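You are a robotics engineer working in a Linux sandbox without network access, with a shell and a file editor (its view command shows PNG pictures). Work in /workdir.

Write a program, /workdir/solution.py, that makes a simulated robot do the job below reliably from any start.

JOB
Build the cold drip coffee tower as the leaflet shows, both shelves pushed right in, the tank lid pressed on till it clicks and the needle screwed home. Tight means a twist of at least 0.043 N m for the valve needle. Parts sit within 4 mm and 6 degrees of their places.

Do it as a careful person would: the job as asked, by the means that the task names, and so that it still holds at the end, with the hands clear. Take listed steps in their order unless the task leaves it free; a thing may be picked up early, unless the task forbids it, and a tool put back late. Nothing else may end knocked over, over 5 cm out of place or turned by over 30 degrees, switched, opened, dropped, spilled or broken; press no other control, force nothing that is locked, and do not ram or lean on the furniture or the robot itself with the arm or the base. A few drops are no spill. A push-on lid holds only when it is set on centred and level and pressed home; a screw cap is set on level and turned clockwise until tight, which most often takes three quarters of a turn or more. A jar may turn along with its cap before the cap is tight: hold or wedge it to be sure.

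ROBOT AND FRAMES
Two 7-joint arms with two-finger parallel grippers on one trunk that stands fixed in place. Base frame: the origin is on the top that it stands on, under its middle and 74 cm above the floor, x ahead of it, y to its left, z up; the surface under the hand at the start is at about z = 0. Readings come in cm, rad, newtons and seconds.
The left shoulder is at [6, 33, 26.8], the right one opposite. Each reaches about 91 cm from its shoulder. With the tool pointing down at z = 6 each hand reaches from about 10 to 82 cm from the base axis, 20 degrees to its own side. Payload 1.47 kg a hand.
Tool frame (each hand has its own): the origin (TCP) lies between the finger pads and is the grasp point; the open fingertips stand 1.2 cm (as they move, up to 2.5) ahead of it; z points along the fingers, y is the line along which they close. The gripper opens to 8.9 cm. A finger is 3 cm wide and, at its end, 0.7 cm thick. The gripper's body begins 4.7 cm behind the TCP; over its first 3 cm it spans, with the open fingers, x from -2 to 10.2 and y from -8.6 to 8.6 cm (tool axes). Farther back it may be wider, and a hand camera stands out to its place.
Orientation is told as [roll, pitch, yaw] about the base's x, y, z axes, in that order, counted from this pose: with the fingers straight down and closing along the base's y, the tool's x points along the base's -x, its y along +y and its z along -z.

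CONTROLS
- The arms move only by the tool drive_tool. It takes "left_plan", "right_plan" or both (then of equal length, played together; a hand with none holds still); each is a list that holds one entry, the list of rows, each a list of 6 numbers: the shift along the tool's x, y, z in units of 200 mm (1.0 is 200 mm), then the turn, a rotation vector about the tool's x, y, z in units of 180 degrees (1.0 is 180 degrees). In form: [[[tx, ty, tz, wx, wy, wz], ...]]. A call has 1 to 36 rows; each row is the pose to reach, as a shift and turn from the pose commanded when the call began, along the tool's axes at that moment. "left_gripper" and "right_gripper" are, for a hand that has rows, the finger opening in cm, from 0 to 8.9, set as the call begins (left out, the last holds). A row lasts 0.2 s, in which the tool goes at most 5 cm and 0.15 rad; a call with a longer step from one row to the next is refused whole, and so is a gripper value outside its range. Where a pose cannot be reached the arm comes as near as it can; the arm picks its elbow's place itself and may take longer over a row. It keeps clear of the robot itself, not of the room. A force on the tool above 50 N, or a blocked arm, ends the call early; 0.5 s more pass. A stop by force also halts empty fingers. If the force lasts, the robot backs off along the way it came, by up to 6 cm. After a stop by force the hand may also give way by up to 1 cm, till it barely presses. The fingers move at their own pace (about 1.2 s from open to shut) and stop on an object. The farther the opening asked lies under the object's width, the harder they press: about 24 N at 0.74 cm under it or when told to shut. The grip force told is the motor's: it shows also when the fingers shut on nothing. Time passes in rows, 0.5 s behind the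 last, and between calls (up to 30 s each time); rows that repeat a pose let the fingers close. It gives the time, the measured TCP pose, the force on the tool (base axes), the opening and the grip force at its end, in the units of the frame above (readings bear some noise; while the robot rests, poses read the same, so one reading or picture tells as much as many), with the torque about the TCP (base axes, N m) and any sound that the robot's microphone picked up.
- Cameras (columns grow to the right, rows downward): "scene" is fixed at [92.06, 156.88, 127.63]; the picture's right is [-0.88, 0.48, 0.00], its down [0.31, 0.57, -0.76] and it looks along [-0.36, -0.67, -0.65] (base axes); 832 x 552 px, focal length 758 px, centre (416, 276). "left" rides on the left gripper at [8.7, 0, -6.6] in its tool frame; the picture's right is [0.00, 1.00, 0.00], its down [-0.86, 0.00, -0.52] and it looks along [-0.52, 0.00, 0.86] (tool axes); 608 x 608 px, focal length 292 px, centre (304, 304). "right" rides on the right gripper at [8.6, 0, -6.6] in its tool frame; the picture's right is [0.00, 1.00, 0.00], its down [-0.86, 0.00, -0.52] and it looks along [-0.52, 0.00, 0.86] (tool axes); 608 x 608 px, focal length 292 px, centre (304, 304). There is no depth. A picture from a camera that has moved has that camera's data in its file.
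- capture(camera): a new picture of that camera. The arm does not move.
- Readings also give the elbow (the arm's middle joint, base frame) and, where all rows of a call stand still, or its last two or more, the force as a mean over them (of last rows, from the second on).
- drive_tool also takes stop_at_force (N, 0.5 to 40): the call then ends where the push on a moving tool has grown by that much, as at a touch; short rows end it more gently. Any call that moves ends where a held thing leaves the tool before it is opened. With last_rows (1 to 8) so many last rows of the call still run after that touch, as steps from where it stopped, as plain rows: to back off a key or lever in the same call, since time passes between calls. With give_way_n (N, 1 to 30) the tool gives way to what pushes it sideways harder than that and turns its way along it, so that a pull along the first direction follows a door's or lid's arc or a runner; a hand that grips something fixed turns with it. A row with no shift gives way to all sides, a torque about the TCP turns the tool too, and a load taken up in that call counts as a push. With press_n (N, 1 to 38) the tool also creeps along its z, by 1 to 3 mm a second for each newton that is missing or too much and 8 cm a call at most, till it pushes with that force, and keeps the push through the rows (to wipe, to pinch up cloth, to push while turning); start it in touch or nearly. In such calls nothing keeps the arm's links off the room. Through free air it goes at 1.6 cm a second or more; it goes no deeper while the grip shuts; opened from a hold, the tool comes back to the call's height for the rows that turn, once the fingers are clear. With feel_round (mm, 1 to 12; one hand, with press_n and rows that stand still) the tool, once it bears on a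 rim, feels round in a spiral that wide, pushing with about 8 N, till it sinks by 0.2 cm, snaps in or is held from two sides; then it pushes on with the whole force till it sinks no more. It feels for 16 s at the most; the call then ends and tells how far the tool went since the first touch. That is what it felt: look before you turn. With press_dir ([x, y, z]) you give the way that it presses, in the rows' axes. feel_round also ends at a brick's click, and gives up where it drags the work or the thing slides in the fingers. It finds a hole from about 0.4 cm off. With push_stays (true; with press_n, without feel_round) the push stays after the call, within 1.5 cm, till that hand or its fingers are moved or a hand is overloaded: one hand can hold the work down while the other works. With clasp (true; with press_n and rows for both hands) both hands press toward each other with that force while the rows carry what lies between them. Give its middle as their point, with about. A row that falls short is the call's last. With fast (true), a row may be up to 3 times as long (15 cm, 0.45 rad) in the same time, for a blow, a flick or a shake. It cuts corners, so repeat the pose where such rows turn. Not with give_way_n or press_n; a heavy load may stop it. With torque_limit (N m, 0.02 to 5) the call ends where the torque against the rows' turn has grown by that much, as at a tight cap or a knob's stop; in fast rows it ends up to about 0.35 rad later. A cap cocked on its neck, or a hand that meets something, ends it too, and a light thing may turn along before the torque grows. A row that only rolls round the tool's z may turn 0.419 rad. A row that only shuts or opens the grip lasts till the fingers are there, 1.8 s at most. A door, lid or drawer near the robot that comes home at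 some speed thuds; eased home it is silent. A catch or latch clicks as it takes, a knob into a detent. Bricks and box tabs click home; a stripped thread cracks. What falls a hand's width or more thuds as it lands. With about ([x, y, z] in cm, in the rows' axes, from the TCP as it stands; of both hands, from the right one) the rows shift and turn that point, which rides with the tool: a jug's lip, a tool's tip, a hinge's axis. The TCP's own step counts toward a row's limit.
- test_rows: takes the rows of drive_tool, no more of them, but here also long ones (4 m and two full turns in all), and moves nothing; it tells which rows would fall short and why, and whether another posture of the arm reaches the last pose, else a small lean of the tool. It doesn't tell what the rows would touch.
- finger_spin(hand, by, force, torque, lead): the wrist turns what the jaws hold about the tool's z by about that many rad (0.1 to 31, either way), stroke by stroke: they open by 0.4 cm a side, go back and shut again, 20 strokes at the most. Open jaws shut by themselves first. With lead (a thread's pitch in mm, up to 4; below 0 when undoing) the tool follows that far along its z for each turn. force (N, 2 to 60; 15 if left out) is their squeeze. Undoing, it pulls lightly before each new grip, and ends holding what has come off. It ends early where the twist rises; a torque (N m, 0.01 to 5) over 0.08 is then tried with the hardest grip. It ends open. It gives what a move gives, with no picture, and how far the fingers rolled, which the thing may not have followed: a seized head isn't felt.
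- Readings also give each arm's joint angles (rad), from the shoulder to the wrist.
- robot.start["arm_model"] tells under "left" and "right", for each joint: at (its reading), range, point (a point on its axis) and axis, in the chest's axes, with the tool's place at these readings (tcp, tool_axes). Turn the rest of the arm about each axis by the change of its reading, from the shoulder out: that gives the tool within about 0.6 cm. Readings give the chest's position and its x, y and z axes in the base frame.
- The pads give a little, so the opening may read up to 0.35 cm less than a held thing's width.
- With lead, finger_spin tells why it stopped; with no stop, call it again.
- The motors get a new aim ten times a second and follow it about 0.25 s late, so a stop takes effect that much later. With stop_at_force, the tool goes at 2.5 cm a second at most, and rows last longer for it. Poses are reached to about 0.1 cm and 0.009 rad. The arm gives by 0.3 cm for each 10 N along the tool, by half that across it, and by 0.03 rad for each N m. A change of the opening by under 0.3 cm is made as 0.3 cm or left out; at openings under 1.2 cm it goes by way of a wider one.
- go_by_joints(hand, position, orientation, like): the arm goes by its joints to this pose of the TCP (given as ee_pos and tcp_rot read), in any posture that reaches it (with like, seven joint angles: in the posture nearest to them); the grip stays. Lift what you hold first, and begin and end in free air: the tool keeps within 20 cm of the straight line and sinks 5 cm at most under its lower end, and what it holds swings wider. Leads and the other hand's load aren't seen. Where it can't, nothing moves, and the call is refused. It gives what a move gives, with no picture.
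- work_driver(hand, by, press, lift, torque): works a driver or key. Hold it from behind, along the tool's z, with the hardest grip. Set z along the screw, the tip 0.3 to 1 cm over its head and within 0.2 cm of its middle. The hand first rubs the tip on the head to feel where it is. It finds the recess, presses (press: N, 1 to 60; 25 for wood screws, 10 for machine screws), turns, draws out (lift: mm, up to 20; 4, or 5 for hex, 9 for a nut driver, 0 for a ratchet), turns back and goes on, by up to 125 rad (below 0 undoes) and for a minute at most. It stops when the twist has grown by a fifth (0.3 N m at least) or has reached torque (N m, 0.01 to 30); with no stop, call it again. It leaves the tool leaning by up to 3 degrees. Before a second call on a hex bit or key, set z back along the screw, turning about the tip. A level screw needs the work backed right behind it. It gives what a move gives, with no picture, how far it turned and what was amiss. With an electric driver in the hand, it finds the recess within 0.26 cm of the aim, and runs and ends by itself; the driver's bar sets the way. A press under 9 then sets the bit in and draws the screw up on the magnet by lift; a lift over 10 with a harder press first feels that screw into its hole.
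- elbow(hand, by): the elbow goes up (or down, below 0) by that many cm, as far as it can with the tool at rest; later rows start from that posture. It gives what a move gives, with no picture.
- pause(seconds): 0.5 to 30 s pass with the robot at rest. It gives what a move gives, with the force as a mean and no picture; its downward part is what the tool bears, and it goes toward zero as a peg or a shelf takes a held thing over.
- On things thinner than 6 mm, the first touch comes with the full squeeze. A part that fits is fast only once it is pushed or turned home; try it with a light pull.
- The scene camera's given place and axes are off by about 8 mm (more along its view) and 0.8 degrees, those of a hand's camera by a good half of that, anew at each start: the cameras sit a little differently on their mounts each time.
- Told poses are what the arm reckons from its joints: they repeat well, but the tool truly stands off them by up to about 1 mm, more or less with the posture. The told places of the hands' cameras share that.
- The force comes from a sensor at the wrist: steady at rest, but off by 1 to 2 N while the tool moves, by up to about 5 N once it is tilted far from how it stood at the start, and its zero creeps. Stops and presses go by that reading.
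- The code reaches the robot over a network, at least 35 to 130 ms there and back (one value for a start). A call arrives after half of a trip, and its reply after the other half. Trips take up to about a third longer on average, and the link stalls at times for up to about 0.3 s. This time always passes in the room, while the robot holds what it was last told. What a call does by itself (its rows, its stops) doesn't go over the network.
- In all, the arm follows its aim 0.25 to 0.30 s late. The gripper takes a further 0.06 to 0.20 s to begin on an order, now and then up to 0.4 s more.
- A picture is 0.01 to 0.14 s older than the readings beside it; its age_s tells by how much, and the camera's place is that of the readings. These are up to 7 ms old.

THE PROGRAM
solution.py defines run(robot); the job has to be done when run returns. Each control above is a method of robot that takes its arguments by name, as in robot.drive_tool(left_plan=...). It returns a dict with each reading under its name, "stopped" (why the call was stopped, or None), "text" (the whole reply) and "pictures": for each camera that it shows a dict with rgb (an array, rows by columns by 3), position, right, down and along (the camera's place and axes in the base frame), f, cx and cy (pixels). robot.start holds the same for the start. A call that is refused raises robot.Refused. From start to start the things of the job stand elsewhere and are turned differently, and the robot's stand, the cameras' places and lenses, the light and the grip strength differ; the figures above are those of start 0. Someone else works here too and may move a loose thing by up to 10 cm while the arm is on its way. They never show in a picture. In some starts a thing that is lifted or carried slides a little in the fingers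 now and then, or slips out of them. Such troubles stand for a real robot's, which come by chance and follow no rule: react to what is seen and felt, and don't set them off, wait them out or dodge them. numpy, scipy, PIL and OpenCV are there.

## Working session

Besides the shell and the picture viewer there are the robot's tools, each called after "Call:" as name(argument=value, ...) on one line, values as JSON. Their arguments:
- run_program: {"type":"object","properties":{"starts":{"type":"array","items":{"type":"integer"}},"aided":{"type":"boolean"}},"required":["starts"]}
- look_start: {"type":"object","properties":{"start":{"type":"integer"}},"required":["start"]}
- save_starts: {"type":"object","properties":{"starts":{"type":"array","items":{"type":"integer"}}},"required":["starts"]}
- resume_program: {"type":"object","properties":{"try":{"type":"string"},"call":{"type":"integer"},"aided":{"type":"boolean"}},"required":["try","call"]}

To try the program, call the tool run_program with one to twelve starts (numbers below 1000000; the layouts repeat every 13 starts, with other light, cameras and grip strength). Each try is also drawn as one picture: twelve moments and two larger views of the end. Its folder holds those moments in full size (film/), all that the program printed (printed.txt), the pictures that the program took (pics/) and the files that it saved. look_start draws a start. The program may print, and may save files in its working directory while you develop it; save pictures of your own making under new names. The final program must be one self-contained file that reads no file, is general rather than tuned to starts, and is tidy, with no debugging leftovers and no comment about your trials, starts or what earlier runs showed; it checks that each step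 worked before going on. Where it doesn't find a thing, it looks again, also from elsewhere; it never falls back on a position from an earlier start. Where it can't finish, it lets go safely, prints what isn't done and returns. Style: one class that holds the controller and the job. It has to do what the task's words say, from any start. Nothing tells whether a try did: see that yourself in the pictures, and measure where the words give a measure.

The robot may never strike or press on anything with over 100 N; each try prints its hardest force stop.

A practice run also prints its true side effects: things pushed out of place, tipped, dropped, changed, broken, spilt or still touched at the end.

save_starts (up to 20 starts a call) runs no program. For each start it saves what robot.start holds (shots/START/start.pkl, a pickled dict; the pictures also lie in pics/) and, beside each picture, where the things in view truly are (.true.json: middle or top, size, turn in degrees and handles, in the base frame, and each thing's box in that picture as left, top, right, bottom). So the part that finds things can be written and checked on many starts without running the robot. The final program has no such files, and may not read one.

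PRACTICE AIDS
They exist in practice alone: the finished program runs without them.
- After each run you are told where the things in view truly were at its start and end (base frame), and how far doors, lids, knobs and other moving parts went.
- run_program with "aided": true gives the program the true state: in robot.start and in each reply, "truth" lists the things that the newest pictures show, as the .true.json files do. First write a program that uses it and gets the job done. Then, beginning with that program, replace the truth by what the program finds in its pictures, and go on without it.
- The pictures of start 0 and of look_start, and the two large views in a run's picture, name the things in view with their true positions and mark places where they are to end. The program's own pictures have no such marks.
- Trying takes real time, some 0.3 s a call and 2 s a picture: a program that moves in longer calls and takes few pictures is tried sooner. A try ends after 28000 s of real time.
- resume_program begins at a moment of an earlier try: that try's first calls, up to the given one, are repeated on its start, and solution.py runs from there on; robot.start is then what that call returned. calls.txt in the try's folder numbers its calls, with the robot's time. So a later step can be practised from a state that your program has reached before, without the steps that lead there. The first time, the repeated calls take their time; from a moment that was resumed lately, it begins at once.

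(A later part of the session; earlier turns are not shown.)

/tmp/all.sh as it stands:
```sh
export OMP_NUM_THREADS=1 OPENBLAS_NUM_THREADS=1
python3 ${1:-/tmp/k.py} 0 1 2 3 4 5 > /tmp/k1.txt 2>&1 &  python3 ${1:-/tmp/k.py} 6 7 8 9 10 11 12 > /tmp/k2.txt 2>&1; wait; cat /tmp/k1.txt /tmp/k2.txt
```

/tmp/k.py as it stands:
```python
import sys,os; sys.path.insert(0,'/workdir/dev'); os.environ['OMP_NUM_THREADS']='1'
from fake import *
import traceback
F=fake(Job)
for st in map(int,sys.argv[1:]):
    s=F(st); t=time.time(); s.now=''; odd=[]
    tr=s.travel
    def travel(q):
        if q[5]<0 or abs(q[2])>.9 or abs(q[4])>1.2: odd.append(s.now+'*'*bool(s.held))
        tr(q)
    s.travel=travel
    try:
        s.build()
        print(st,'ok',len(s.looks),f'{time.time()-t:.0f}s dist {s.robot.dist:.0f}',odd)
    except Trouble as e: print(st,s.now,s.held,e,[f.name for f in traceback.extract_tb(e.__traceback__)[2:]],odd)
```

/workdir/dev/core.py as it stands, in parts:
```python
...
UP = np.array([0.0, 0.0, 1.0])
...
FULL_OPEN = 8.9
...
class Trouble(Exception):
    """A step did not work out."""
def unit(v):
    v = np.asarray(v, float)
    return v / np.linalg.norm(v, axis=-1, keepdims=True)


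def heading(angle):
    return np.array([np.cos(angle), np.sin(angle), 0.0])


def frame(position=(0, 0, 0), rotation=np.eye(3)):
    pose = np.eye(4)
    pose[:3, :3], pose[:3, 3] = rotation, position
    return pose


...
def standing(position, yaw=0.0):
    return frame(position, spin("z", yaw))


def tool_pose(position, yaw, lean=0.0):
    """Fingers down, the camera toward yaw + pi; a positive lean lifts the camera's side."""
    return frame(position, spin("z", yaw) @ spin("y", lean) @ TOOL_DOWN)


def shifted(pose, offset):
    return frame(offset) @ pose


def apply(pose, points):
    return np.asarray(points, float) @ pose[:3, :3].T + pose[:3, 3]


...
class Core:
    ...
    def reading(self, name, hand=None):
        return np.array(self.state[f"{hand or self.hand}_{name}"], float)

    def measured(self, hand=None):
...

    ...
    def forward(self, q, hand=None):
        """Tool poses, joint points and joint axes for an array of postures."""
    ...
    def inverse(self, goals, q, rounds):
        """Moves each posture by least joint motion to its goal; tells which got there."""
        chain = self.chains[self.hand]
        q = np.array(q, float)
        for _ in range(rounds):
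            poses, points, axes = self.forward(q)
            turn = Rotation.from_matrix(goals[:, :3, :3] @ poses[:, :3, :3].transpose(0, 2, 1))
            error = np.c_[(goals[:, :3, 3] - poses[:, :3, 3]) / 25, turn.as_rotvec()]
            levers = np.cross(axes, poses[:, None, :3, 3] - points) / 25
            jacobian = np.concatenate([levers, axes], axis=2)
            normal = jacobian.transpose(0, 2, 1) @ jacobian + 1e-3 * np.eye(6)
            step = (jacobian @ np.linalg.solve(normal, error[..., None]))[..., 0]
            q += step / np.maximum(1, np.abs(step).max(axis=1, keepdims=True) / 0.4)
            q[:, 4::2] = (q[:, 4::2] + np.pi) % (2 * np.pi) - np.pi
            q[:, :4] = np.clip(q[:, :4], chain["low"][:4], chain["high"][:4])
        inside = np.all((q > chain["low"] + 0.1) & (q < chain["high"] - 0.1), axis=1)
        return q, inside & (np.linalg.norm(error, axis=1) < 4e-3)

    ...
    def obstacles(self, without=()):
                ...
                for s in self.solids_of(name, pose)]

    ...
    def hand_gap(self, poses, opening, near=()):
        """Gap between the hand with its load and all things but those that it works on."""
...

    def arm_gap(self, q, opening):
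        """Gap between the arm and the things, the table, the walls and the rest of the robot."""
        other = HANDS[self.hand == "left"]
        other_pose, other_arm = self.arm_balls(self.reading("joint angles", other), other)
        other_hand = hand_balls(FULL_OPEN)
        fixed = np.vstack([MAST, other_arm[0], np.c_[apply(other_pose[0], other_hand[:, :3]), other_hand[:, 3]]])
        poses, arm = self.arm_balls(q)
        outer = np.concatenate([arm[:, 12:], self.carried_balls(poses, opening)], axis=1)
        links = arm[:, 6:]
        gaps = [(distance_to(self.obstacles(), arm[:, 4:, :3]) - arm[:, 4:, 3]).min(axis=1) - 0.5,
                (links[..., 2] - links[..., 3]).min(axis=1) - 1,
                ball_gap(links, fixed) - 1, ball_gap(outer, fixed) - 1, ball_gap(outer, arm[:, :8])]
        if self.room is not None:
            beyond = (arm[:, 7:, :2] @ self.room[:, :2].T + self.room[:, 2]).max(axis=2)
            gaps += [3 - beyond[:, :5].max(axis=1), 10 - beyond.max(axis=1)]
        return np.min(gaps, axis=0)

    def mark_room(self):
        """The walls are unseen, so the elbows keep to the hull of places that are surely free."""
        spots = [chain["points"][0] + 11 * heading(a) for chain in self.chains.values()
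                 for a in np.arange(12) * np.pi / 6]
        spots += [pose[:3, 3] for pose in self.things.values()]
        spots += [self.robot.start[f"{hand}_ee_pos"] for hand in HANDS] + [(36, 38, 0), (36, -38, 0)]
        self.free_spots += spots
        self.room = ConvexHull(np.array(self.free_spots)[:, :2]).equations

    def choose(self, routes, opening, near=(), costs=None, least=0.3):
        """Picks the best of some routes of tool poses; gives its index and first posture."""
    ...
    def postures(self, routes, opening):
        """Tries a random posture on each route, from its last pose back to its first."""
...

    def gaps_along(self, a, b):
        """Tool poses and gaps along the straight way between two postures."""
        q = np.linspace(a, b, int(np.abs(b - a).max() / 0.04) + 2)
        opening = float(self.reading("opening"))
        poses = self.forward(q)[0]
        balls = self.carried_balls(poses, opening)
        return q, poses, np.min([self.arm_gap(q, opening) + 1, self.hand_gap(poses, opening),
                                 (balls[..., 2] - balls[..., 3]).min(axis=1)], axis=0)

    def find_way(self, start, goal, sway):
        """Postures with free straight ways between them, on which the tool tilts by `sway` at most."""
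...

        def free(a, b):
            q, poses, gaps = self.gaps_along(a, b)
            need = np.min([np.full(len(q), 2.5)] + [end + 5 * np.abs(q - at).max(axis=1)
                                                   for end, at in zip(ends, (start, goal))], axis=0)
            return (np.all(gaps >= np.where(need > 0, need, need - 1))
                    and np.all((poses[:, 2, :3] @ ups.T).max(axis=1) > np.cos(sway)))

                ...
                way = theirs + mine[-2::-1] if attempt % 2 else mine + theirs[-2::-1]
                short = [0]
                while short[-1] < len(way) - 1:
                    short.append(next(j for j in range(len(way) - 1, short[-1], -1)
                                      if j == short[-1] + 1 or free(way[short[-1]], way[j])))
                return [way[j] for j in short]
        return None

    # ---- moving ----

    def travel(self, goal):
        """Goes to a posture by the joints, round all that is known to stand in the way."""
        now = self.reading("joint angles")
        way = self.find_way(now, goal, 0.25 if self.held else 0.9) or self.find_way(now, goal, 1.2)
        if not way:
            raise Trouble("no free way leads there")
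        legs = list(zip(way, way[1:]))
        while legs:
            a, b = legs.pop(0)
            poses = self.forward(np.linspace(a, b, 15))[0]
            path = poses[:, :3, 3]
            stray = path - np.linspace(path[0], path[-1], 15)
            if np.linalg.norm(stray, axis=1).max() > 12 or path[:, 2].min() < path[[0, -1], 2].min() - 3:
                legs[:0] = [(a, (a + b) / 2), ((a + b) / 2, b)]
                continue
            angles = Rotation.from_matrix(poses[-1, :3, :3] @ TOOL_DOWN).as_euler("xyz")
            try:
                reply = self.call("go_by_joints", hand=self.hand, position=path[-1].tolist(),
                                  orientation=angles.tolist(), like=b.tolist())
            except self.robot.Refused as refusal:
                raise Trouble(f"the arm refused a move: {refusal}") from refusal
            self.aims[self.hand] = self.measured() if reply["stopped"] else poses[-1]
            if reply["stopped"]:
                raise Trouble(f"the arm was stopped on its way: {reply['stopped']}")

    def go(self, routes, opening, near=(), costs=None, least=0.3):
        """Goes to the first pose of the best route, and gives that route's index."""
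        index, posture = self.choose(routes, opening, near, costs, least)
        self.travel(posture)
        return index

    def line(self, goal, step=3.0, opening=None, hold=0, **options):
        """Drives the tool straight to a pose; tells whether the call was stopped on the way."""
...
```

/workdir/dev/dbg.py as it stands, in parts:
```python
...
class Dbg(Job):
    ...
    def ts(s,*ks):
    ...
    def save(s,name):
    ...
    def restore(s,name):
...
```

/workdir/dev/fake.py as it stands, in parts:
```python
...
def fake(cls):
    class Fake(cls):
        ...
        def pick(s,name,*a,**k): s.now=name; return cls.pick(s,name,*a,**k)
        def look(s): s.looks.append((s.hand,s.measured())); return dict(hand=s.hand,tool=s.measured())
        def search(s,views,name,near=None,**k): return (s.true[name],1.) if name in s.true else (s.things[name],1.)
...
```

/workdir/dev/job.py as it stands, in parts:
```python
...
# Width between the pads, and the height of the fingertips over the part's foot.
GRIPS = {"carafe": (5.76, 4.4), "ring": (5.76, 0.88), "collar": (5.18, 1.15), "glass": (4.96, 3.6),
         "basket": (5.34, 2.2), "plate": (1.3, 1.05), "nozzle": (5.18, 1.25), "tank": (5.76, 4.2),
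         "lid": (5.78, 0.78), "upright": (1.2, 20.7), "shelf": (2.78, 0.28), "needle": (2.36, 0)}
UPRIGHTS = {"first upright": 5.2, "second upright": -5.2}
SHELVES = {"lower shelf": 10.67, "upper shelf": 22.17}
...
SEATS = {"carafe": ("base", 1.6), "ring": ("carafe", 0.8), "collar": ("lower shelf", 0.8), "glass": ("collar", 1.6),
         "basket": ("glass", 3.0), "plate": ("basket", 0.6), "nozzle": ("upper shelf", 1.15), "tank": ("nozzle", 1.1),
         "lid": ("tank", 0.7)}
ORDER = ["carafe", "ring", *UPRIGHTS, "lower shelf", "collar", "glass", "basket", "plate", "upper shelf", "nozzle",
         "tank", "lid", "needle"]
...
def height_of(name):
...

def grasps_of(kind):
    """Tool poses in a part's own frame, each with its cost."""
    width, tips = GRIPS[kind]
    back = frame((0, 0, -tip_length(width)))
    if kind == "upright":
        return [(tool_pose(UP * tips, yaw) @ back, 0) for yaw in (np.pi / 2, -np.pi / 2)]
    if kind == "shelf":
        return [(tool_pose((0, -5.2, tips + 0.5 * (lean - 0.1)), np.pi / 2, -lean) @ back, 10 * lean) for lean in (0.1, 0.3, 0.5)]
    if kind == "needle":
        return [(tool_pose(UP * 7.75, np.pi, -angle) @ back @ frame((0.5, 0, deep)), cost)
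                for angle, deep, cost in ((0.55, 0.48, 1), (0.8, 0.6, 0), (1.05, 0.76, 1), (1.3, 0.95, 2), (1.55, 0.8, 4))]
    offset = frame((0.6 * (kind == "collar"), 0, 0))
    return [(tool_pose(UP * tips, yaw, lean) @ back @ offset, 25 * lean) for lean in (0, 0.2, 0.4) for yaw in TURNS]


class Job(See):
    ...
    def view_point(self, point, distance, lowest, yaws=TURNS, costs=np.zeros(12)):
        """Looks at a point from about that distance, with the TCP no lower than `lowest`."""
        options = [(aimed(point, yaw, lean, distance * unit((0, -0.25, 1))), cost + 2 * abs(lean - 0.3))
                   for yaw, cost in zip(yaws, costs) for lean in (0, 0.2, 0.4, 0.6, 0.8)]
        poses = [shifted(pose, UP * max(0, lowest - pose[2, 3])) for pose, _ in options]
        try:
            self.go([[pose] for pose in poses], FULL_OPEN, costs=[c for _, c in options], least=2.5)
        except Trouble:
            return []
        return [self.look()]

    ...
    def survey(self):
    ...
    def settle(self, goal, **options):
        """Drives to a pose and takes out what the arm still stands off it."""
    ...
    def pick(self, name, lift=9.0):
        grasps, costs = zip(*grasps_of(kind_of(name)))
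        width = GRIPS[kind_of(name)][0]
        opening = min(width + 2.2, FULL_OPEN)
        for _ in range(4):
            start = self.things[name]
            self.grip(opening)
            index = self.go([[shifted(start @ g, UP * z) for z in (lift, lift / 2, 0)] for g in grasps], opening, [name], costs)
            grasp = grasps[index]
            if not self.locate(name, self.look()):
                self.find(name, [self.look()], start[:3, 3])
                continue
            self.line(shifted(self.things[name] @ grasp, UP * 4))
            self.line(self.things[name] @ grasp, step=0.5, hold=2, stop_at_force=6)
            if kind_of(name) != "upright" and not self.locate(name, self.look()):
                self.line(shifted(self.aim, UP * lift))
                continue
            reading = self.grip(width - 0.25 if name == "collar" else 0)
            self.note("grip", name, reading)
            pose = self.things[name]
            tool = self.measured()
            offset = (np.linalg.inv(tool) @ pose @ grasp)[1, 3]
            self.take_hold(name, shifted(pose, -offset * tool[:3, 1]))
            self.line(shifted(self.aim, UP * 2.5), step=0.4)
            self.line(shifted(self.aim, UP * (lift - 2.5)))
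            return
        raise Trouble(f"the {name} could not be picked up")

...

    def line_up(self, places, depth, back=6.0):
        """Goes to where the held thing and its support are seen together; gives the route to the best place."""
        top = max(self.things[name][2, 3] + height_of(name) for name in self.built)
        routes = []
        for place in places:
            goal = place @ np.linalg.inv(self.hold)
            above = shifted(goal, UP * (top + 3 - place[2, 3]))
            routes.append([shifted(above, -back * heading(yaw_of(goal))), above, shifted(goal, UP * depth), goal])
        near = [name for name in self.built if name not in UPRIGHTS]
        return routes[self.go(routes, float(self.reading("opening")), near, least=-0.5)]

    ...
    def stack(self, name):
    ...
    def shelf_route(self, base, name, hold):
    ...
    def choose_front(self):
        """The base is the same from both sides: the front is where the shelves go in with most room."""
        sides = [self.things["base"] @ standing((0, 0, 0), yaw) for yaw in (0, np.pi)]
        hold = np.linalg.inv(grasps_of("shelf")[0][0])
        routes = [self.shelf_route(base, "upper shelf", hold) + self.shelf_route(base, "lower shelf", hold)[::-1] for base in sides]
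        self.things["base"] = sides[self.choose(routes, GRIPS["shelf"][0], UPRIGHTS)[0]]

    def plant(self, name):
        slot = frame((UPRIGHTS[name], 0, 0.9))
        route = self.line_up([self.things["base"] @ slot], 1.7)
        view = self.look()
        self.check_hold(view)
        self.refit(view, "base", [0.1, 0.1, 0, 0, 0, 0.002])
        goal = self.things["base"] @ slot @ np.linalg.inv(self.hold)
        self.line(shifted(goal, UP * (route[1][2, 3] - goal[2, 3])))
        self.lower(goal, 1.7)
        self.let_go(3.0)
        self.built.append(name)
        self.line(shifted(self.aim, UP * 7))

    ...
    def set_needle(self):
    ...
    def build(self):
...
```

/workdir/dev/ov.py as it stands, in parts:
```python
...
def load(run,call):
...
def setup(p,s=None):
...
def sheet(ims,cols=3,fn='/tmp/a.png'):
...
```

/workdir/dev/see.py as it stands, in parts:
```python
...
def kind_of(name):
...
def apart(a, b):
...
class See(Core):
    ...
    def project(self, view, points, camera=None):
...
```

```bash
cd /workdir/dev && python3 - <<'E'
s=open('job.py').read()
s=s.replace('"collar": (5.18, 1.15)','"collar": (5.18, 1.3)')
s=s.replace("""    def line_up(self, places, depth, back=6.0):""","""    def line_up(self, places, depth, back=6.0):""")
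s=s.replace("""        top = max(self.things[name][2, 3] + height_of(name) for name in self.built)
        routes = []""","""        top = max(self.things[name][2, 3] + height_of(name) for name in self.built[:1 if self.held in UPRIGHTS else None])
        routes = []""")
s=s.replace("""        near = [name for name in self.built if name not in UPRIGHTS]
""","""        near = [name for name in self.built if name not in UPRIGHTS or self.held == "collar"]
""")
open('job.py','w').write(s)
s=open('fake.py').read()
s=s.replace("        def look(s)","""        def choose(s,routes,opening,near=(),costs=None,least=.3):
            try: return cls.choose(s,routes,opening,near,costs,least)
            except Trouble:
                if s.now!='':
                    R=np.array(routes); g=s.hand_gap(R.reshape(-1,4,4),opening,near).reshape(R.shape[:2]); i=g.min(1).argmax()
                    sh=s.chains[s.hand]['points'][0]; out=[]
                    for P in R[i]:
                        q,c=s.postures(np.tile(P,(200,1,1,1)),opening); out.append(f"r{np.linalg.norm(P[:2,3]-sh[:2]):.0f}z{P[2,3]:.0f}:{c.min():.1f}({np.isfinite(c).sum()})")
                    print('   FAIL',s.now,s.held,'handgap',g[i],*out)
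                raise
        def choose_front(s): s.now='front'; cls.choose_front(s)
        def look(s)""")
open('fake.py','w').write(s)
E
bash /tmp/all.sh
```

```text
   FAIL front None handgap [12.71 15.14 16.65  8.25  8.87 10.42] r7z25:inf(0) r8z25:inf(0) r11z25:9.6(3) r11z13:inf(0) r8z13:inf(0) r7z13:inf(0)
0 front None no free posture reaches there ['choose_front', 'choose_front', 'choose', 'choose'] ['']
1 first upright first upright no free way leads there ['plant', 'line_up', 'go', 'travel', 'travel'] ['', 'carafe*', 'ring*', 'first upright*']
2 ok 63 96s dist 90 ['collar*', 'basket', 'needle']
3 first upright first upright no free way leads there ['plant', 'line_up', 'go', 'travel', 'travel'] ['', 'carafe*', 'ring*', 'first upright*']
   FAIL first upright first upright handgap [14.12  9.19  8.43  8.39] r26z29:9.6(14) r32z29:0.8(75) r32z26:0.7(91) r32z24:0.5(91)
4 first upright first upright no free posture reaches there ['plant', 'line_up', 'go', 'choose', 'choose'] []
5 second upright second upright no free way leads there ['plant', 'line_up', 'go', 'travel', 'travel'] ['second upright*']
   FAIL front None handgap [21.21 20.14 19.75  8.25  8.87  9.85] r8z25:inf(0) r10z25:9.2(3) r14z25:7.6(4) r14z13:inf(0) r10z13:inf(0) r8z13:inf(0)
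6 front None no free posture reaches there ['choose_front', 'choose_front', 'choose', 'choose'] ['', '', '']
   FAIL second upright second upright handgap [8.45 8.15 6.32 5.12] r28z29:9.4(14) r34z29:0.7(144) r34z26:0.6(123) r34z24:0.6(123)
7 second upright second upright no free posture reaches there ['plant', 'line_up', 'go', 'choose', 'choose'] []
8 second upright second upright no free way leads there ['plant', 'line_up', 'go', 'travel', 'travel'] ['second upright*']
9 first upright first upright no free way leads there ['plant', 'line_up', 'go', 'travel', 'travel'] ['', 'ring', 'first upright*']
10 second upright second upright no free way leads there ['plant', 'line_up', 'go', 'travel', 'travel'] ['', 'second upright*']
11 ok 63 27s dist 73 ['', 'plate', 'needle']
12 first upright first upright no free way leads there ['plant', 'line_up', 'go', 'travel', 'travel'] ['first upright']
```

```bash
cd /workdir/dev && python3 - <<'E'
s=open('core.py').read()
a=s.index("    def choose("); b=s.index("    def gaps_along(")
s=s[:a]+'''    def choose(self, routes, opening, near=(), costs=0.0, least=0.3):
        """Picks the best of some routes of tool poses; gives its index and first posture."""
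        routes = np.array(routes)
        gaps = self.hand_gap(routes.reshape(-1, 4, 4), opening, near).reshape(routes.shape[:2]).min(axis=1)
        costs = costs + np.maximum(0, 2.5 - gaps) ** 2
        order = [i for i in np.argsort(costs) if gaps[i] > least]
        if not order:
            raise Trouble("there is no room for the hand")
        index, q = np.zeros(0, int), np.zeros((0, 7))
        for attempt in range(7):
            fresh = self.rng.choice(order[:12 * (attempt + 1)], 300 - len(index))
            index, q = np.r_[index, fresh], np.r_[q, self.guesses(routes[fresh, 0])]
            q, cost = self.postures(routes[index], q, opening)
            cost += costs[index]
            ranked = np.argsort(cost)
            best = ranked[0]
            if cost[best] < (2.5, 4, 6, 12, 12, 12, 50)[attempt] + costs[order[0]]:
                return index[best], q[best]
            kept = np.tile(ranked[:15], 10)
            index, q = index[kept], q[kept] + 0.3 * self.rng.normal(size=(150, 7)) * (np.arange(150) >= 15)[:, None]
        raise Trouble("no free posture reaches there")

    def guesses(self, poses):
        """Random postures, some with the wrist turned over, from which to seek these poses."""
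        chain = self.chains[self.hand]
        toward = poses[:, :2, 3] - chain["points"][0, :2]
        spread = self.rng.choice([0.15, 0.5, 1.0], (len(poses), 1)) * [1, 0.5, 1.3, 0.3, 1.5, 0.5, 0]
        q = [0, 0.1, 0, 1.8, 0, 1.2, 0] + spread * self.rng.normal(size=(len(poses), 7))
        q[:, 0] += chain["side"] * np.arctan2(toward[:, 1], toward[:, 0])
        q[1::4, 4:6] = self.rng.uniform((-3, -1), (3, 0), (len(q[1::4]), 2))
        q[::10] = self.reading("joint angles")
        return q

    def postures(self, routes, guesses, opening):
        """The posture near each guess at which its route begins, and the cost of going on from there."""
        chain, now = self.chains[self.hand], self.reading("joint angles")
        first, good = self.inverse(routes[:, 0], guesses, 30)
        q, cost = first.copy(), np.where(good, 0.0, 1e4)
        for poses in routes.transpose(1, 0, 2, 3):
            alive = np.flatnonzero(cost < 1e4)
            if not len(alive):
                break
            moved, good = self.inverse(poses[alive], q[alive], 6)
            good &= np.abs(moved - q[alive]).max(axis=1) < 1.0
            gap = self.arm_gap(moved, opening)
            slack = np.minimum(moved - chain["low"], chain["high"] - moved).min(axis=1)
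            strain = (0.4 * np.maximum(0, 3.5 - gap) ** 2 + 100 * (gap < 0.8) + 8 * np.maximum(0, 0.4 - slack)
                      + 4 * np.maximum(0, 1.0 - moved[:, 3]) + 0.5 * np.abs(moved[:, [2, 4]]).sum(axis=1)
                      + 4 * np.maximum(0, 0.35 - np.abs(moved[:, 5])) + 2 * (moved[:, 5] < 0))
            cost[alive] = np.where(good, np.maximum(cost[alive], strain), 1e4)
            q[alive] = moved
        return first, cost + 0.15 * np.abs(first - now).sum(axis=1) + 3 * bool(self.held) * (first[:, 5] * now[5] < 0)

'''+s[b:]
a=s.index("        def free(a, b):"); b=s.index("    # ---- moving ----")
s=s[:a]+'''        def reach(a, b):
            """How far the straight way from a to b is free."""
            q, poses, gaps = self.gaps_along(a, b)
            need = np.min([np.full(len(q), 2.5)] + [end + 5 * np.abs(q - at).max(axis=1)
                                                   for end, at in zip(ends, (start, goal))], axis=0)
            free = (gaps >= np.where(need > 0, need, need - 1)) & ((poses[:, 2, :3] @ ups.T).max(axis=1) > np.cos(sway))
            return b if free.all() else q[max(0, free.argmin() - 2)]

        def grow(tree, target):
            way = min(tree, key=lambda w: np.abs(w[-1] - target).sum())
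            new = reach(way[-1], target)
            if np.abs(new - way[-1]).max() > 0.1 or new is target:
                tree.append(way + [new])
                return tree[-1]
            return None

        if reach(start, goal) is goal:
            return [start, goal]
        trees, spread = ([[start]], [[goal]]), np.linspace(0.15, 1.1, 1200)[:, None]
        targets = start + (goal - start) * np.clip(self.rng.uniform(-0.3, 1.3, (len(spread), 1)), 0, 1)
        poses = self.forward(targets)[0]
        poses[:, :3, :3] = Rotation.concatenate([Rotation.align_vectors(UP, pose[:3, :3] @ ups[k % 2])[0]
                                                 for k, pose in enumerate(poses)]).as_matrix() @ poses[:, :3, :3]
        poses[:, :3, 3] += spread * (self.rng.normal(size=(len(spread), 3)) * [16, 16, 10] + 10 * UP)
        targets, good = self.inverse(poses, targets + 0.6 * spread * self.rng.normal(size=targets.shape), 12)
        for attempt, target in enumerate(targets[good & (self.arm_gap(targets, FULL_OPEN) > 1.5)]):
            mine = grow(trees[attempt % 2], target)
            theirs = mine and grow(trees[1 - attempt % 2], mine[-1])
            if theirs and theirs[-1] is mine[-1]:
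                way = theirs + mine[-2::-1] if attempt % 2 else mine + theirs[-2::-1]
                short = [0]
                while short[-1] < len(way) - 1:
                    short.append(next(j for j in range(len(way) - 1, short[-1], -1)
                                      if j == short[-1] + 1 or reach(way[short[-1]], way[j]) is way[j]))
                return [way[j] for j in short]
        return None

'''+s[b:]
s=s.replace("def go(self, routes, opening, near=(), costs=None, least=0.3)","def go(self, routes, opening, near=(), costs=0.0, least=0.3)")
open('core.py','w').write(s)
s=open('job.py').read()
a=s.index("        sides = [self.things"); b=s.index("    def plant(")
s=s[:a]+'''        sides = [self.things["base"] @ standing((0, 0, 0), yaw) for yaw in (0, np.pi)]
        shoulder, hold = frame(self.chains[self.hand]["points"][0]), np.linalg.inv(grasps_of("shelf")[0][0])
        for base in sorted(sides, key=lambda side: abs(apart(side @ frame((0, -10, 0)), shoulder) - 45)):
            try:
                for name in SHELVES:
                    self.choose([self.shelf_route(base, name, hold)], GRIPS["shelf"][0], UPRIGHTS)
            except Trouble:
                continue
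            self.things["base"] = base
            return
        raise Trouble("the shelves cannot be pushed in from either side")

'''+s[b:]
s=s.replace("""[self.things["base"] @ slot], 1.7)""","""[self.things["base"] @ slot], 1.7, back=0)""")
s=s.replace("[name], costs)","[name], np.array(costs))").replace("costs=[c for _, c in options]","costs=np.array([c for _, c in options])")
open('job.py','w').write(s)
s=open('fake.py').read()
s=s.replace("costs=None,least=.3","costs=0.,least=.3").replace("s.postures(np.tile(P,(200,1,1,1)),opening)","s.postures(np.tile(P,(200,1,1,1)),s.guesses(np.tile(P,(200,1,1))),opening)").replace("np.isfinite(c).sum()","(c<50).sum()")
open('fake.py','w').write(s)
E
bash /tmp/all.sh
```

```text
0 first upright first upright no free way leads there ['plant', 'line_up', 'go', 'travel', 'travel'] ['', 'carafe*', 'ring*', 'first upright*']
1 first upright first upright no free way leads there ['plant', 'line_up', 'go', 'travel', 'travel'] ['', '', 'carafe*', 'ring*', 'first upright*']
2 ok 63 95s dist 94 ['basket']
   FAIL needle None handgap [5.58 4.84 4.41] r15z12:7.6(3) r15z7:5.5(8) r15z3:7.4(5)
3 needle None no free posture reaches there ['pick', 'pick', 'go', 'choose', 'choose'] ['carafe*', 'ring*', 'plate']
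   FAIL upper shelf None handgap [17.56 15.98 15.53] r52z12:112.4(0) r52z7:107.7(0) r52z3:106.2(0)
4 upper shelf None no free posture reaches there ['pick', 'pick', 'go', 'choose', 'choose'] ['basket']
5 ok 63 90s dist 75 ['collar', 'nozzle']
6 second upright second upright no free way leads there ['plant', 'line_up', 'go', 'travel', 'travel'] ['carafe*', 'ring*', 'second upright*']
7 ok 63 52s dist 74 ['', 'collar', 'needle', 'needle*']
8 ok 63 65s dist 69 ['lower shelf']
   FAIL lower shelf None handgap [ 1.15  1.15 -0.71] r42z12:2.1(44) r42z7:3.3(67) r42z3:5.3(37)
9 lower shelf None there is no room for the hand ['pick', 'pick', 'go', 'choose', 'choose'] ['', '', 'ring', 'ring*']
10 ok 63 42s dist 85 ['', '', 'lower shelf*']
11 ok 63 74s dist 67 ['', 'plate', 'needle']
12 ok 63 40s dist 59 []
```

```bash
cd /workdir/dev && cat > /tmp/k3.py <<'E'
import sys,os; sys.path.insert(0,'/workdir/dev')
from fake import *
F=fake(Job)
for st in map(int,sys.argv[1:]):
    s=F(st); s.now=''
    fw=s.find_way
    def f(a,b,sway):
        t=time.time(); w=fw(a,b,sway)
        if not w:
            print(st,s.now,sway,a,b,[s.gaps_along(q,q)[2][0].round(1) for q in(a,b)],s.forward([a,b])[0][:,:3,3].ravel(),f'{time.time()-t:.0f}s')
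            if sway>1: r=s.robot; s.robot=None; pickle.dump(({k:v for k,v in s.__dict__.items() if k not in('find_way','robot')},a,b),open(f'/tmp/fail{st}.pkl','wb')); s.robot=r
        return w
    s.find_way=f
    try: s.build()
    except Trouble as e: print(e)
E
export OMP_NUM_THREADS=1; python3 /tmp/k3.py 0 & python3 /tmp/k3.py 1 6; wait
```

```text
0 carafe 0.25 [ 0.29 -0.49  0.    2.72  0.    0.91  2.43] [ 1.7  -0.49 -0.62  2.76  2.77 -0.83 -0.72] [np.float64(4.4), np.float64(2.7)] [35.1  24.4  15.53 16.82 20.71 12.13] 17s
0 ring 0.25 [-0.32 -0.44 -0.    2.8  -0.    0.78 -0.51] [ 1.72 -0.41 -0.85  2.59  2.74 -0.87  0.1 ] [np.float64(4.5), np.float64(2.5)] [33.9  42.3  12.01 22.82 20.5  13.81] 16s
0 first upright 0.9 [ 1.73 -0.41 -0.86  2.59  2.73 -0.87  0.11] [ 0.85 -0.45 -0.    2.27 -0.    1.32  0.87] [np.float64(3.6), np.float64(2.6)] [22.82 20.5  13.81 28.8   7.   29.79] 12s
0 first upright 0.25 [ 0.85 -0.45 -0.    2.27 -0.    1.32  0.87] [ 1.13 -0.8  -0.44  2.46  2.83 -1.44 -2.32] [np.float64(4.2), np.float64(1.7)] [28.8   7.   29.79 20.18 31.   28.79] 27s
0 first upright 1.2 [ 0.85 -0.45 -0.    2.27 -0.    1.32  0.87] [ 1.13 -0.8  -0.44  2.46  2.83 -1.44 -2.32] [np.float64(4.2), np.float64(1.7)] [28.8   7.   29.79 20.18 31.   28.79] 23s
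no free way leads there
1 carafe 0.25 [-0.35 -0.18 -0.03  2.45 -0.01  0.86  2.23] [ 1.68 -0.44 -1.1   2.57  2.61 -0.85 -0.15] [np.float64(8.4), np.float64(2.7)] [42.   47.2  15.53 27.44 26.06 12.13] 23s
1 ring 0.25 [ 0.52  0.36 -0.04  1.9   0.02  0.89 -0.2 ] [ 1.6  -0.45 -1.02  2.55  2.65 -0.9  -0.19] [np.float64(8.3), np.float64(2.5)] [54.2   8.1  12.01 27.44 26.06 13.81] 18s
1 first upright 0.9 [ 1.6  -0.45 -1.02  2.55  2.65 -0.9  -0.18] [ 1.12 -0.44  0.    2.26  0.    1.32  1.2 ] [np.float64(3.9), np.float64(2.6)] [27.44 26.06 13.81 21.1   1.3  29.79] 13s
1 first upright 0.25 [ 1.12 -0.44  0.    2.26  0.    1.32  1.2 ] [ 1.18 -0.55 -0.79  2.21  2.75 -1.36  2.56] [np.float64(4.2), np.float64(1.7)] [21.1   1.3  29.79 29.61 33.7  28.79] 28s
1 first upright 1.2 [ 1.12 -0.44  0.    2.26  0.    1.32  1.2 ] [ 1.18 -0.55 -0.79  2.21  2.75 -1.36  2.56] [np.float64(4.2), np.float64(1.7)] [21.1   1.3  29.79 29.61 33.7  28.79] 21s
no free way leads there
6 carafe 0.25 [-1.65 -0.72 -0.    2.86 -0.    1.   -2.5 ] [ 1.82 -0.56 -0.69  2.79  2.68 -0.87 -1.2 ] [np.float64(8.7), np.float64(2.7)] [  4.1  -58.2   15.53  16.72 -21.26  12.13] 16s
6 ring 0.25 [ 0.3  -0.27 -0.05  2.66 -0.02  0.75 -0.99] [ 1.87 -0.64 -0.69  2.77  2.66 -0.95 -1.14] [np.float64(8.3), np.float64(2.7)] [ 38.8  -24.6   12.01  16.72 -21.26  13.81] 19s
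6 first upright 0.9 [ 1.87 -0.64 -0.69  2.77  2.66 -0.95 -1.14] [ 1.   -0.06  0.    1.9   0.    1.29 -2.65] [np.float64(3.9), np.float64(2.6)] [ 16.72 -21.26  13.81  31.     5.9   29.79] 12s
6 second upright 0.25 [ 1.1   0.04 -0.    1.79  0.    1.31  0.59] [ 1.32 -0.73 -0.55  2.39  2.78 -1.42  0.85] [np.float64(4.2), np.float64(1.7)] [ 28.33  10.71  29.79  22.74 -28.87  28.79] 24s
6 second upright 1.2 [ 1.1   0.04 -0.    1.79  0.    1.31  0.59] [ 1.32 -0.73 -0.55  2.39  2.78 -1.42  0.85] [np.float64(4.2), np.float64(1.7)] [ 28.33  10.71  29.79  22.74 -28.87  28.79] 18s
no free way leads there
```

```bash
cd /workdir; ls -la pics /tmp/*.png | head -40; cat shots/0/pics/*scene*.true.json | python3 -c "
import json,sys
d=json.load(sys.stdin)
d=d if isinstance(d,list) else d.get('things',d)
for t in d[:2]: print(t)"
```

```text
-rw-r--r-- 1 agent agent  713644 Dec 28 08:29 /tmp/a.png
-rw-r--r-- 1 agent agent 1067285 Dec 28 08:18 /tmp/a13.png
-rw-r--r-- 1 agent agent 2165292 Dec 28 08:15 /tmp/a19.png
-rw-r--r-- 1 agent agent 1439341 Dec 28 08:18 /tmp/a20.png
-rw-r--r-- 1 agent agent 2533776 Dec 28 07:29 /tmp/m0.png
-rw-r--r-- 1 agent agent 2251478 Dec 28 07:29 /tmp/m1.png
-rw-r--r-- 1 agent agent 2521107 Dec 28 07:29 /tmp/m2.png

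pics:
total 8
drwxr-xr-x 2 agent agent 4096 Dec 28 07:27 .
drwxr-xr-x 7 agent agent 4096 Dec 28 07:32 ..
{'name': 'slate base', 'centre': [20.0, 25.8, 1.3], 'size': [17.0, 12.0, 2.6], 'yaw': -92.0, 'tilt': 0, 'foot_top_z': [0.0, 2.6], 'box': [381, 243, 450, 300]}
{'name': 'slotted upright', 'centre': [28.9, 1.5, 12.8], 'size': [1.2, 6.0, 24.5], 'yaw': 91.0, 'tilt': 0, 'foot_top_z': [0.6, 25.1], 'box': [329, 153, 354, 231]}
```

```bash
cd /workdir/dev; ls ../runs/00[5-7]*/ ../runs/002*/ ../runs/002*/pics | head -70 | tr '\n' ' '; python3 - <<'E'
from ov import *
import glob
L=pickle.load(open('layouts.pkl','rb'))[10]['leaflet']
ims=[]
for f in sorted(glob.glob('../runs/015_start10/v0[0-3]*.pkl')):
    p=pickle.load(open(f,'rb')); s,v=setup(p)
    g=np.stack(np.meshgrid(np.linspace(-22,22,660),np.linspace(17,-17,510),[0]),-1).reshape(510,660,3)
    px=s.project(v,apply(L,g)).astype(np.float32)
    inside=((px>0)&(px<607)).all(-1).mean()
    print(f[-8:],round(inside,2),end=' ')
    if inside>.45: ims.append(cv2.remap(np.ascontiguousarray(p['rgb']),px,None,cv2.INTER_CUBIC))
sheet(ims[:2],2)
E
```

```text
../runs/002_start6/: pics  ../runs/002_start6/pics: 000_left.json 000_left.png 000_right.json 000_right.png 000_scene.json 000_scene.png  ../runs/005_start0/: base0.pkl base1.pkl base3.pkl basket_held.pkl basket_open.pkl basket_side.pkl basket_top.pkl basket_under.pkl calls.txt carafe_held.pkl carafe_open.pkl carafe_side.pkl carafe_top.pkl carafe_under.pkl collar_held.pkl collar_open.pkl collar_side.pkl collar_top.pkl collar_under.pkl film film.png glass_held.pkl glass_open.pkl glass_side.pkl glass_top.pkl glass_under.pkl lid_held.pkl lid_open.pkl lid_side.pkl lid_top.pkl lid_under.pkl nozzle_held.pkl nozzle_open.pkl nozzle_side.pkl nozzle_top.pkl nozzle_under.pkl pics plate_held.pkl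 plate_open.pkl plate_side.pkl plate_top.pkl plate_under.pkl printed.txt ring_held.pkl ring_open.pkl ring_side.pkl ring_top.pkl ring_under.pkl shelf0.pkl shelf1.pkl solution.py tank_held.pkl tank_open.pkl tank_side.pkl tank_top.pkl tank_under.pkl upr0.pkl upr1.pkl v004.pkl 0.56 v008.pkl 0.0 v012.pkl 0.39 v014.pkl 0.84 v018.pkl 0.76 v023.pkl 0.19 v026.pkl 0.03 v028.pkl 0.64 v030.pkl 0.0 v032.pkl 0.04 v035.pkl 0.14 v039.pkl 0.0 
```

View /tmp/a.png

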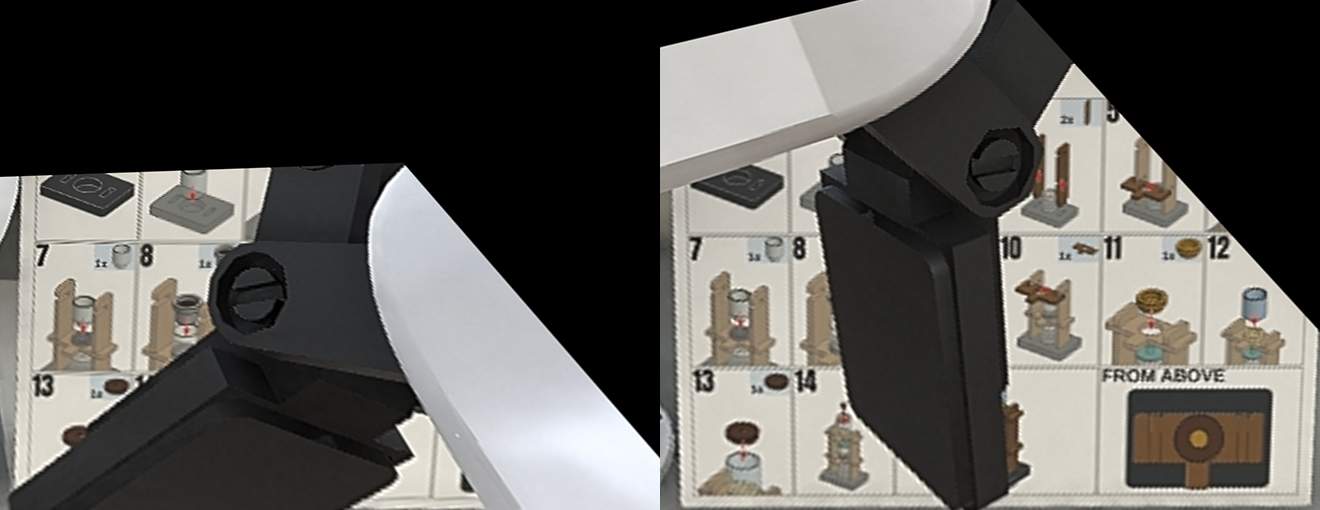

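```bash
cd /workdir/dev && cat > /tmp/k4.py <<'E'
import sys,os; sys.path.insert(0,'/workdir/dev')
from fake import *
F=fake(Job); s=F(0); s.now=''; s.survey()
for k in list(s.things):
    if k not in('base','leaflet','block'): 
        s.things.pop(k)
sh=s.chains['left']['points'][0]*[1,1,0]
for z in (8,15,24,30,36,42):
    for r in (12,16,20,25):
        P=np.array([tool_pose(sh+r*heading(-.47)+z*UP,np.pi-.47)]*1500)
        q,good=s.inverse(P,s.guesses(P)+.3*s.rng.normal(size=(1500,7)),40); q=q[good]; g=s.arm_gap(q,7)
        out=[]
        for m in (q[:,5]>0,q[:,5]<0):
            if m.any():
                i=np.flatnonzero(m)[np.minimum(g[m],4).argmax()]; out.append(f"{g[i]:.1f} n{(g[m]>1.5).sum():3d} {q[i,:6].round(1)} e{s.forward(q[i])[1][0,3].round(0)}")
            else: out.append('-')
        print(z,r,' | '.join(out))
E
python3 /tmp/k4.py
```

```text
8 12 - | 2.4 n 53 [ 0.9 -0.4 -0.3  2.9  3.  -0.6] e[ 2. 40. 56.]
8 16 - | 4.6 n 37 [ 1.5 -0.4 -0.8  2.8  2.7 -0.7] e[ 9. 41. 55.]
8 20 -0.4 n  0 [-1.7  1.6  1.9  3.  -1.2  1.6] e[ 7. 63. 28.] | 4.6 n 77 [ 1.5 -0.2 -0.9  2.7  2.9 -0.6] e[10. 36. 56.]
8 25 4.5 n1019 [ 1.1 -0.6 -0.7  3.  -0.6  0.8] e[ 2. 47. 53.] | 8.1 n 70 [-0.9  0.5  1.7  2.6  2.4 -0.8] e[18. 40. 53.]
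15 12 - | 2.3 n 17 [ 1.  -0.7 -0.3  2.8  2.9 -1. ] e[-0. 46. 53.]
15 16 - | 4.0 n 46 [ 1.3 -0.6 -0.6  2.7  2.8 -0.9] e[ 6. 46. 54.]
15 20 -0.1 n  0 [ 1.2 -1.2 -0.7  3.  -0.7  1.4] e[-1. 59. 40.] | 4.8 n 67 [-0.5 -0.4  0.7  2.6 -2.8 -0.9] e[-0. 26. 55.]
15 25 2.6 n127 [ 1.1 -0.9 -0.7  2.8 -0.6  1.1] e[ 1. 53. 49.] | 8.1 n 65 [-0.9  1.1  2.   2.6  2.1 -1.4] e[27. 49. 41.]
24 12 - | 3.2 n 14 [ 1.1 -0.8 -0.3  2.6  2.9 -1.3] e[-0. 49. 51.]
24 16 -1.3 n  0 [ 1.2 -1.4 -0.4  2.8 -0.4  1.7] e[-2. 60. 37.] | 4.6 n 23 [ 1.1 -0.6 -0.4  2.5  2.9 -1.2] e[ 2. 46. 53.]
24 20 -0.1 n  0 [ 1.2 -1.2 -0.5  2.7 -0.4  1.6] e[-1. 58. 42.] | 4.4 n 71 [-1.1 -0.9  0.8  2.5 -2.5 -1.4] e[-1. 12. 47.]
24 25 2.0 n 35 [ 1.2 -1.  -0.5  2.6 -0.4  1.4] e[-0. 53. 48.] | 7.0 n 55 [-1.2 -0.9  1.   2.4 -2.4 -1.5] e[ 3. 11. 46.]
30 12 -3.4 n  0 [ 1.2 -1.4 -0.2  2.6 -0.2  1.9] e[-4. 59. 37.] | 3.3 n 14 [ 1.1 -0.8 -0.3  2.5  3.  -1.5] e[-0. 49. 51.]
30 16 -0.7 n  0 [ 1.2 -1.3 -0.3  2.6 -0.3  1.8] e[-2. 59. 40.] | 4.2 n 28 [ 1.2 -0.7 -0.4  2.4  2.9 -1.4] e[ 2. 47. 53.]
30 20 0.4 n  0 [ 1.2 -1.1 -0.4  2.6 -0.4  1.7] e[-1. 56. 44.] | 4.4 n 80 [ 1.3 -0.5 -0.5  2.3  2.9 -1.4] e[ 6. 45. 54.]
30 25 2.2 n 34 [ 1.2 -0.9 -0.4  2.5 -0.3  1.5] e[-0. 53. 48.] | 6.5 n 48 [-0.7 -0.4  0.8  2.1 -2.8 -1.4] e[ 1. 24. 55.]
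36 12 -0.8 n  0 [ 1.2 -1.3 -0.2  2.4 -0.2  2. ] e[-2. 59. 40.] | -
36 16 0.0 n  0 [ 1.2 -1.2 -0.3  2.4 -0.3  1.9] e[-1. 57. 43.] | -
36 20 1.1 n  0 [ 1.2 -1.  -0.3  2.4 -0.3  1.8] e[-1. 55. 46.] | 4.1 n 21 [ 1.4 -0.5 -0.5  2.1  2.9 -1.5] e[ 7. 45. 54.]
36 25 2.7 n 79 [ 1.1 -0.9 -0.4  2.3 -0.3  1.7] e[-0. 51. 50.] | 7.0 n 28 [-0.5 -0.4  0.7  1.9 -2.9 -1.5] e[ 2. 26. 56.]
42 12 0.9 n  0 [ 2.  -1.3 -0.3  2.2 -0.3  2.3] e[18. 57. 39.] | -
42 16 1.0 n  0 [ 1.2 -1.  -0.2  2.2 -0.2  2. ] e[-1. 55. 46.] | -
42 20 1.9 n 20 [ 1.2 -0.9 -0.3  2.1 -0.3  1.9] e[-0. 53. 48.] | -
42 25 3.5 n164 [ 1.1 -0.8 -0.3  2.1 -0.2  1.8] e[ 0. 49. 51.] | -
```

```bash
cd /workdir/dev && python3 - <<'E'
s=open('core.py').read()
s=s.replace("""        spots += [pose[:3, 3] for pose in self.things.values()]
""","""        spots += [s[:3] + corner * s[12:15] @ s[3:12].reshape(3, 3).T for s in self.obstacles()
                  for corner in np.array([(1, 1, 0), (1, -1, 0), (-1, 1, 0), (-1, -1, 0)])]
""")
s=s.replace("""        return np.min(gaps, axis=0)

    def mark_room""","""        self.why = np.array(gaps)
        return np.min(gaps, axis=0)

    def mark_room""")
open('core.py','w').write(s)
s=open('/tmp/k4.py').read()
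s=s.replace("e{s.forward(q[i])[1][0,3].round(0)}","e{s.forward(q[i])[1][0,3].round(0)} {s.why[:,i].round(0)}").replace("(8,15,24,30,36,42)","(15,24,30,36,42)").replace("(12,16,20,25)","(12,16,20)").replace("for m in (q[:,5]>0,q[:,5]<0)","for m in (q[:,5]>0,)")
open('/tmp/k4.py','w').write(s)
E
python3 /tmp/k4.py
```

```text
15 12 -
15 16 -
15 20 1.8 n 40 [ 0.8 -1.1 -0.4  3.  -0.3  1.2] e[-9. 51. 45.] [ 2. 28. 29. 22.  6.  2.  9.]
24 12 -
24 16 -1.0 n  0 [ 0.8 -1.3 -0.2  2.8 -0.2  1.6] e[-11.  53.  40.] [-1. 25. 30. 24.  9. -1.  6.]
24 20 1.5 n  0 [ 0.8 -1.1 -0.3  2.8 -0.2  1.5] e[-9. 51. 45.] [ 1. 27. 30. 26. 10.  1.  8.]
30 12 -1.9 n  0 [ 0.8 -1.3 -0.1  2.7 -0.1  1.8] e[-12.  53.  39.] [-2. 24. 30. 24.  6. -2.  5.]
30 16 -0.0 n  0 [ 0.8 -1.2 -0.2  2.6 -0.2  1.7] e[-10.  52.  42.] [-0. 26. 31. 25. 10. -0.  7.]
30 20 2.0 n108 [ 0.8 -1.  -0.2  2.6 -0.2  1.6] e[-8. 51. 46.] [ 2. 28. 31. 27. 13.  2.  9.]
36 12 -0.3 n  0 [ 1.2 -1.3 -0.2  2.4 -0.2  2. ] e[-3. 58. 40.] [-0. 25. 31. 25.  8.  7. 14.]
36 16 1.2 n  0 [ 0.9 -1.1 -0.2  2.4 -0.1  1.8] e[-9. 51. 45.] [ 1. 27. 31. 26. 11.  1.  8.]
36 20 2.9 n192 [ 0.8 -1.  -0.2  2.4 -0.2  1.7] e[-7. 49. 48.] [ 3. 29. 32. 28. 15.  3. 10.]
42 12 1.2 n  0 [ 0.9 -1.1 -0.1  2.2 -0.1  2. ] e[-9. 51. 45.] [ 1. 27. 32. 26. 12.  1.  8.]
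42 16 2.6 n135 [ 0.9 -1.  -0.1  2.2 -0.1  1.9] e[-8. 50. 47.] [ 3. 28. 32. 28. 15.  3. 10.]
42 20 4.1 n290 [ 0.9 -0.9 -0.2  2.1 -0.1  1.9] e[-6. 48. 50.] [ 4. 30. 32. 29. 16.  4. 11.]
```

```bash
cd /workdir/dev && python3 - <<'E'
s=open('core.py').read()
s=s.replace("""            beyond = (arm[:, 7:, :2] @ self.room[:, :2].T + self.room[:, 2]).max(axis=2)
            gaps += [3 - beyond[:, :5].max(axis=1), 10 - beyond.max(axis=1)]
""","""            beyond = [(balls[..., :2] @ self.room[:, :2].T + self.room[:, 2]).max(axis=(1, 2)) for balls in (arm[:, 7:12], outer)]
            gaps += [2 - beyond[0], 11 - beyond[1]]
""")
s=s.replace("(q > chain[\"low\"] + 0.1) & (q < chain[\"high\"] - 0.1)","(q > chain[\"low\"] + 0.07) & (q < chain[\"high\"] - 0.07)")
s=s.replace("3 * bool(self.held) * (first[:, 5] * now[5] < 0)","(6 if self.held else 4) * (first[:, 5] * now[5] < 0)")
s=s.replace("""        poses[:, :3, :3] = Rotation.concatenate([Rotation.align_vectors(UP, pose[:3, :3] @ ups[k % 2])[0]
                                                 for k, pose in enumerate(poses)]).as_matrix() @ poses[:, :3, :3]
""","""        level = Rotation.from_rotvec(np.cross(poses[:, :3, :3] @ unit(ups.sum(axis=0)), UP))
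        poses[::2, :3, :3] = (level.as_matrix() @ poses[:, :3, :3])[::2]
""")
s=s.replace("""        way = self.find_way(now, goal, 0.25 if self.held else 0.9) or self.find_way(now, goal, 1.2)
""","""        way = now[5] * goal[5] > 0 and self.find_way(now, goal, 0.3 if self.held else 0.9) or self.find_way(now, goal, 1.9)
""")
open('core.py','w').write(s)
s=open('job.py').read()
s=s.replace("""        return [(tool_pose((0, -5.2, tips + 0.5 * (lean - 0.1)), np.pi / 2, -lean) @ back, 10 * lean) for lean in (0.1, 0.3, 0.5)]
""","""        return [(tool_pose((0, -5.2, tips + 0.8 * (lean - 0.1)), side * np.pi / 2, -side * lean) @ back, 20 * lean - side)
                for lean in (0.1, 0.3) for side in (1, -1)]
""")
open('job.py','w').write(s)
s=open('/tmp/k.py').read()
s=s.replace("        if q[5]<0 or abs(q[2])>.9 or abs(q[4])>1.2: odd.append(s.now+'*'*bool(s.held))\n","        if q[5]*s.reading('joint angles')[5]<0: odd.append(s.now.replace(' ','')[:7]+'*'*bool(s.held)+'+-'[int(q[5]<0)])\n").replace(",odd)",",*odd)")
open('/tmp/k.py','w').write(s)
E
bash /tmp/all.sh
```

```text
0 ok 63 199s dist 124 carafe*- firstup+ firstup*- secondu+ collar*- uppersh+ nozzle*- tank+ tank*- lid+ lid*-
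1 collar collar no free way leads there ['stack', 'line_up', 'go', 'travel', 'travel'] - - carafe+ carafe*- firstup+ firstup*- secondu+ secondu*-
2 ok 63 51s dist 82 basket- uppersh+
3 ok 63 30s dist 75 needle- needle*+
   FAIL upper shelf None handgap [17.34 15.78 15.35] r52z12:138.7(0) r52z7:118.7(0) r52z3:105.0(0)
4 upper shelf None no free posture reaches there ['pick', 'pick', 'go', 'choose', 'choose'] - +
5 ok 63 49s dist 75 collar- glass+
6 plate None no free way leads there ['pick', 'pick', 'go', 'travel', 'travel'] carafe*- firstup+ secondu*-
7 ok 63 35s dist 69 needle-
8 ok 63 33s dist 73
9 ok 63 63s dist 85 ring- firstup+ lowersh- uppersh+
10 ok 63 39s dist 74
11 ok 63 34s dist 65 needle-
12 ok 63 32s dist 59
```

```bash
cd /workdir/dev && cat >> dbg.py <<'E'
    def step(s,name):
        s.pick(name, 6 if name in UPRIGHTS else 9); s.save(name.replace(' ','')+'_held'); s.fit_in(name)
    def fit_in(s,name):
        (s.stack if name in SEATS else s.plant if name in UPRIGHTS else s.slide if name in SHELVES else lambda n:s.set_needle())(name)
        s.ts(kind_of(name)); s.save(name.replace(' ',''))
E
cat > /workdir/solution.py <<'E'
import sys
sys.path.insert(0,'/workdir/dev')
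from dbg import *
class X(Dbg):
    def lower(s,goal,depth):
        if s.held!='carafe': return Dbg.lower(s,goal,depth)
        e=s.settle(shifted(goal,UP*(depth+.35))); s.sh('above')
        s.line(shifted(e@goal,-.4*UP),step=.1,stop_at_force=3); s.sh('down')
        SEATS['carafe']=('base',2.6-(s.measured()@s.hold)[2,3]); print(SEATS['carafe'])
def run(robot):
    s=X(robot); s.restore('carafe'); s.built=['base']
    s.things['lower shelf']=s.things.pop('first shelf'); s.things['upper shelf']=s.things.pop('second shelf')
    s.things['leaflet']=standing((1.9,62.9,0),np.radians(87))@AT_REST['leaflet']; s.free_spots=[]; s.mark_room()
    s.choose_front()
    s.fit_in('carafe')
    for n in ORDER[1:4]: s.step(n)
E
```

```text
(no output)
```

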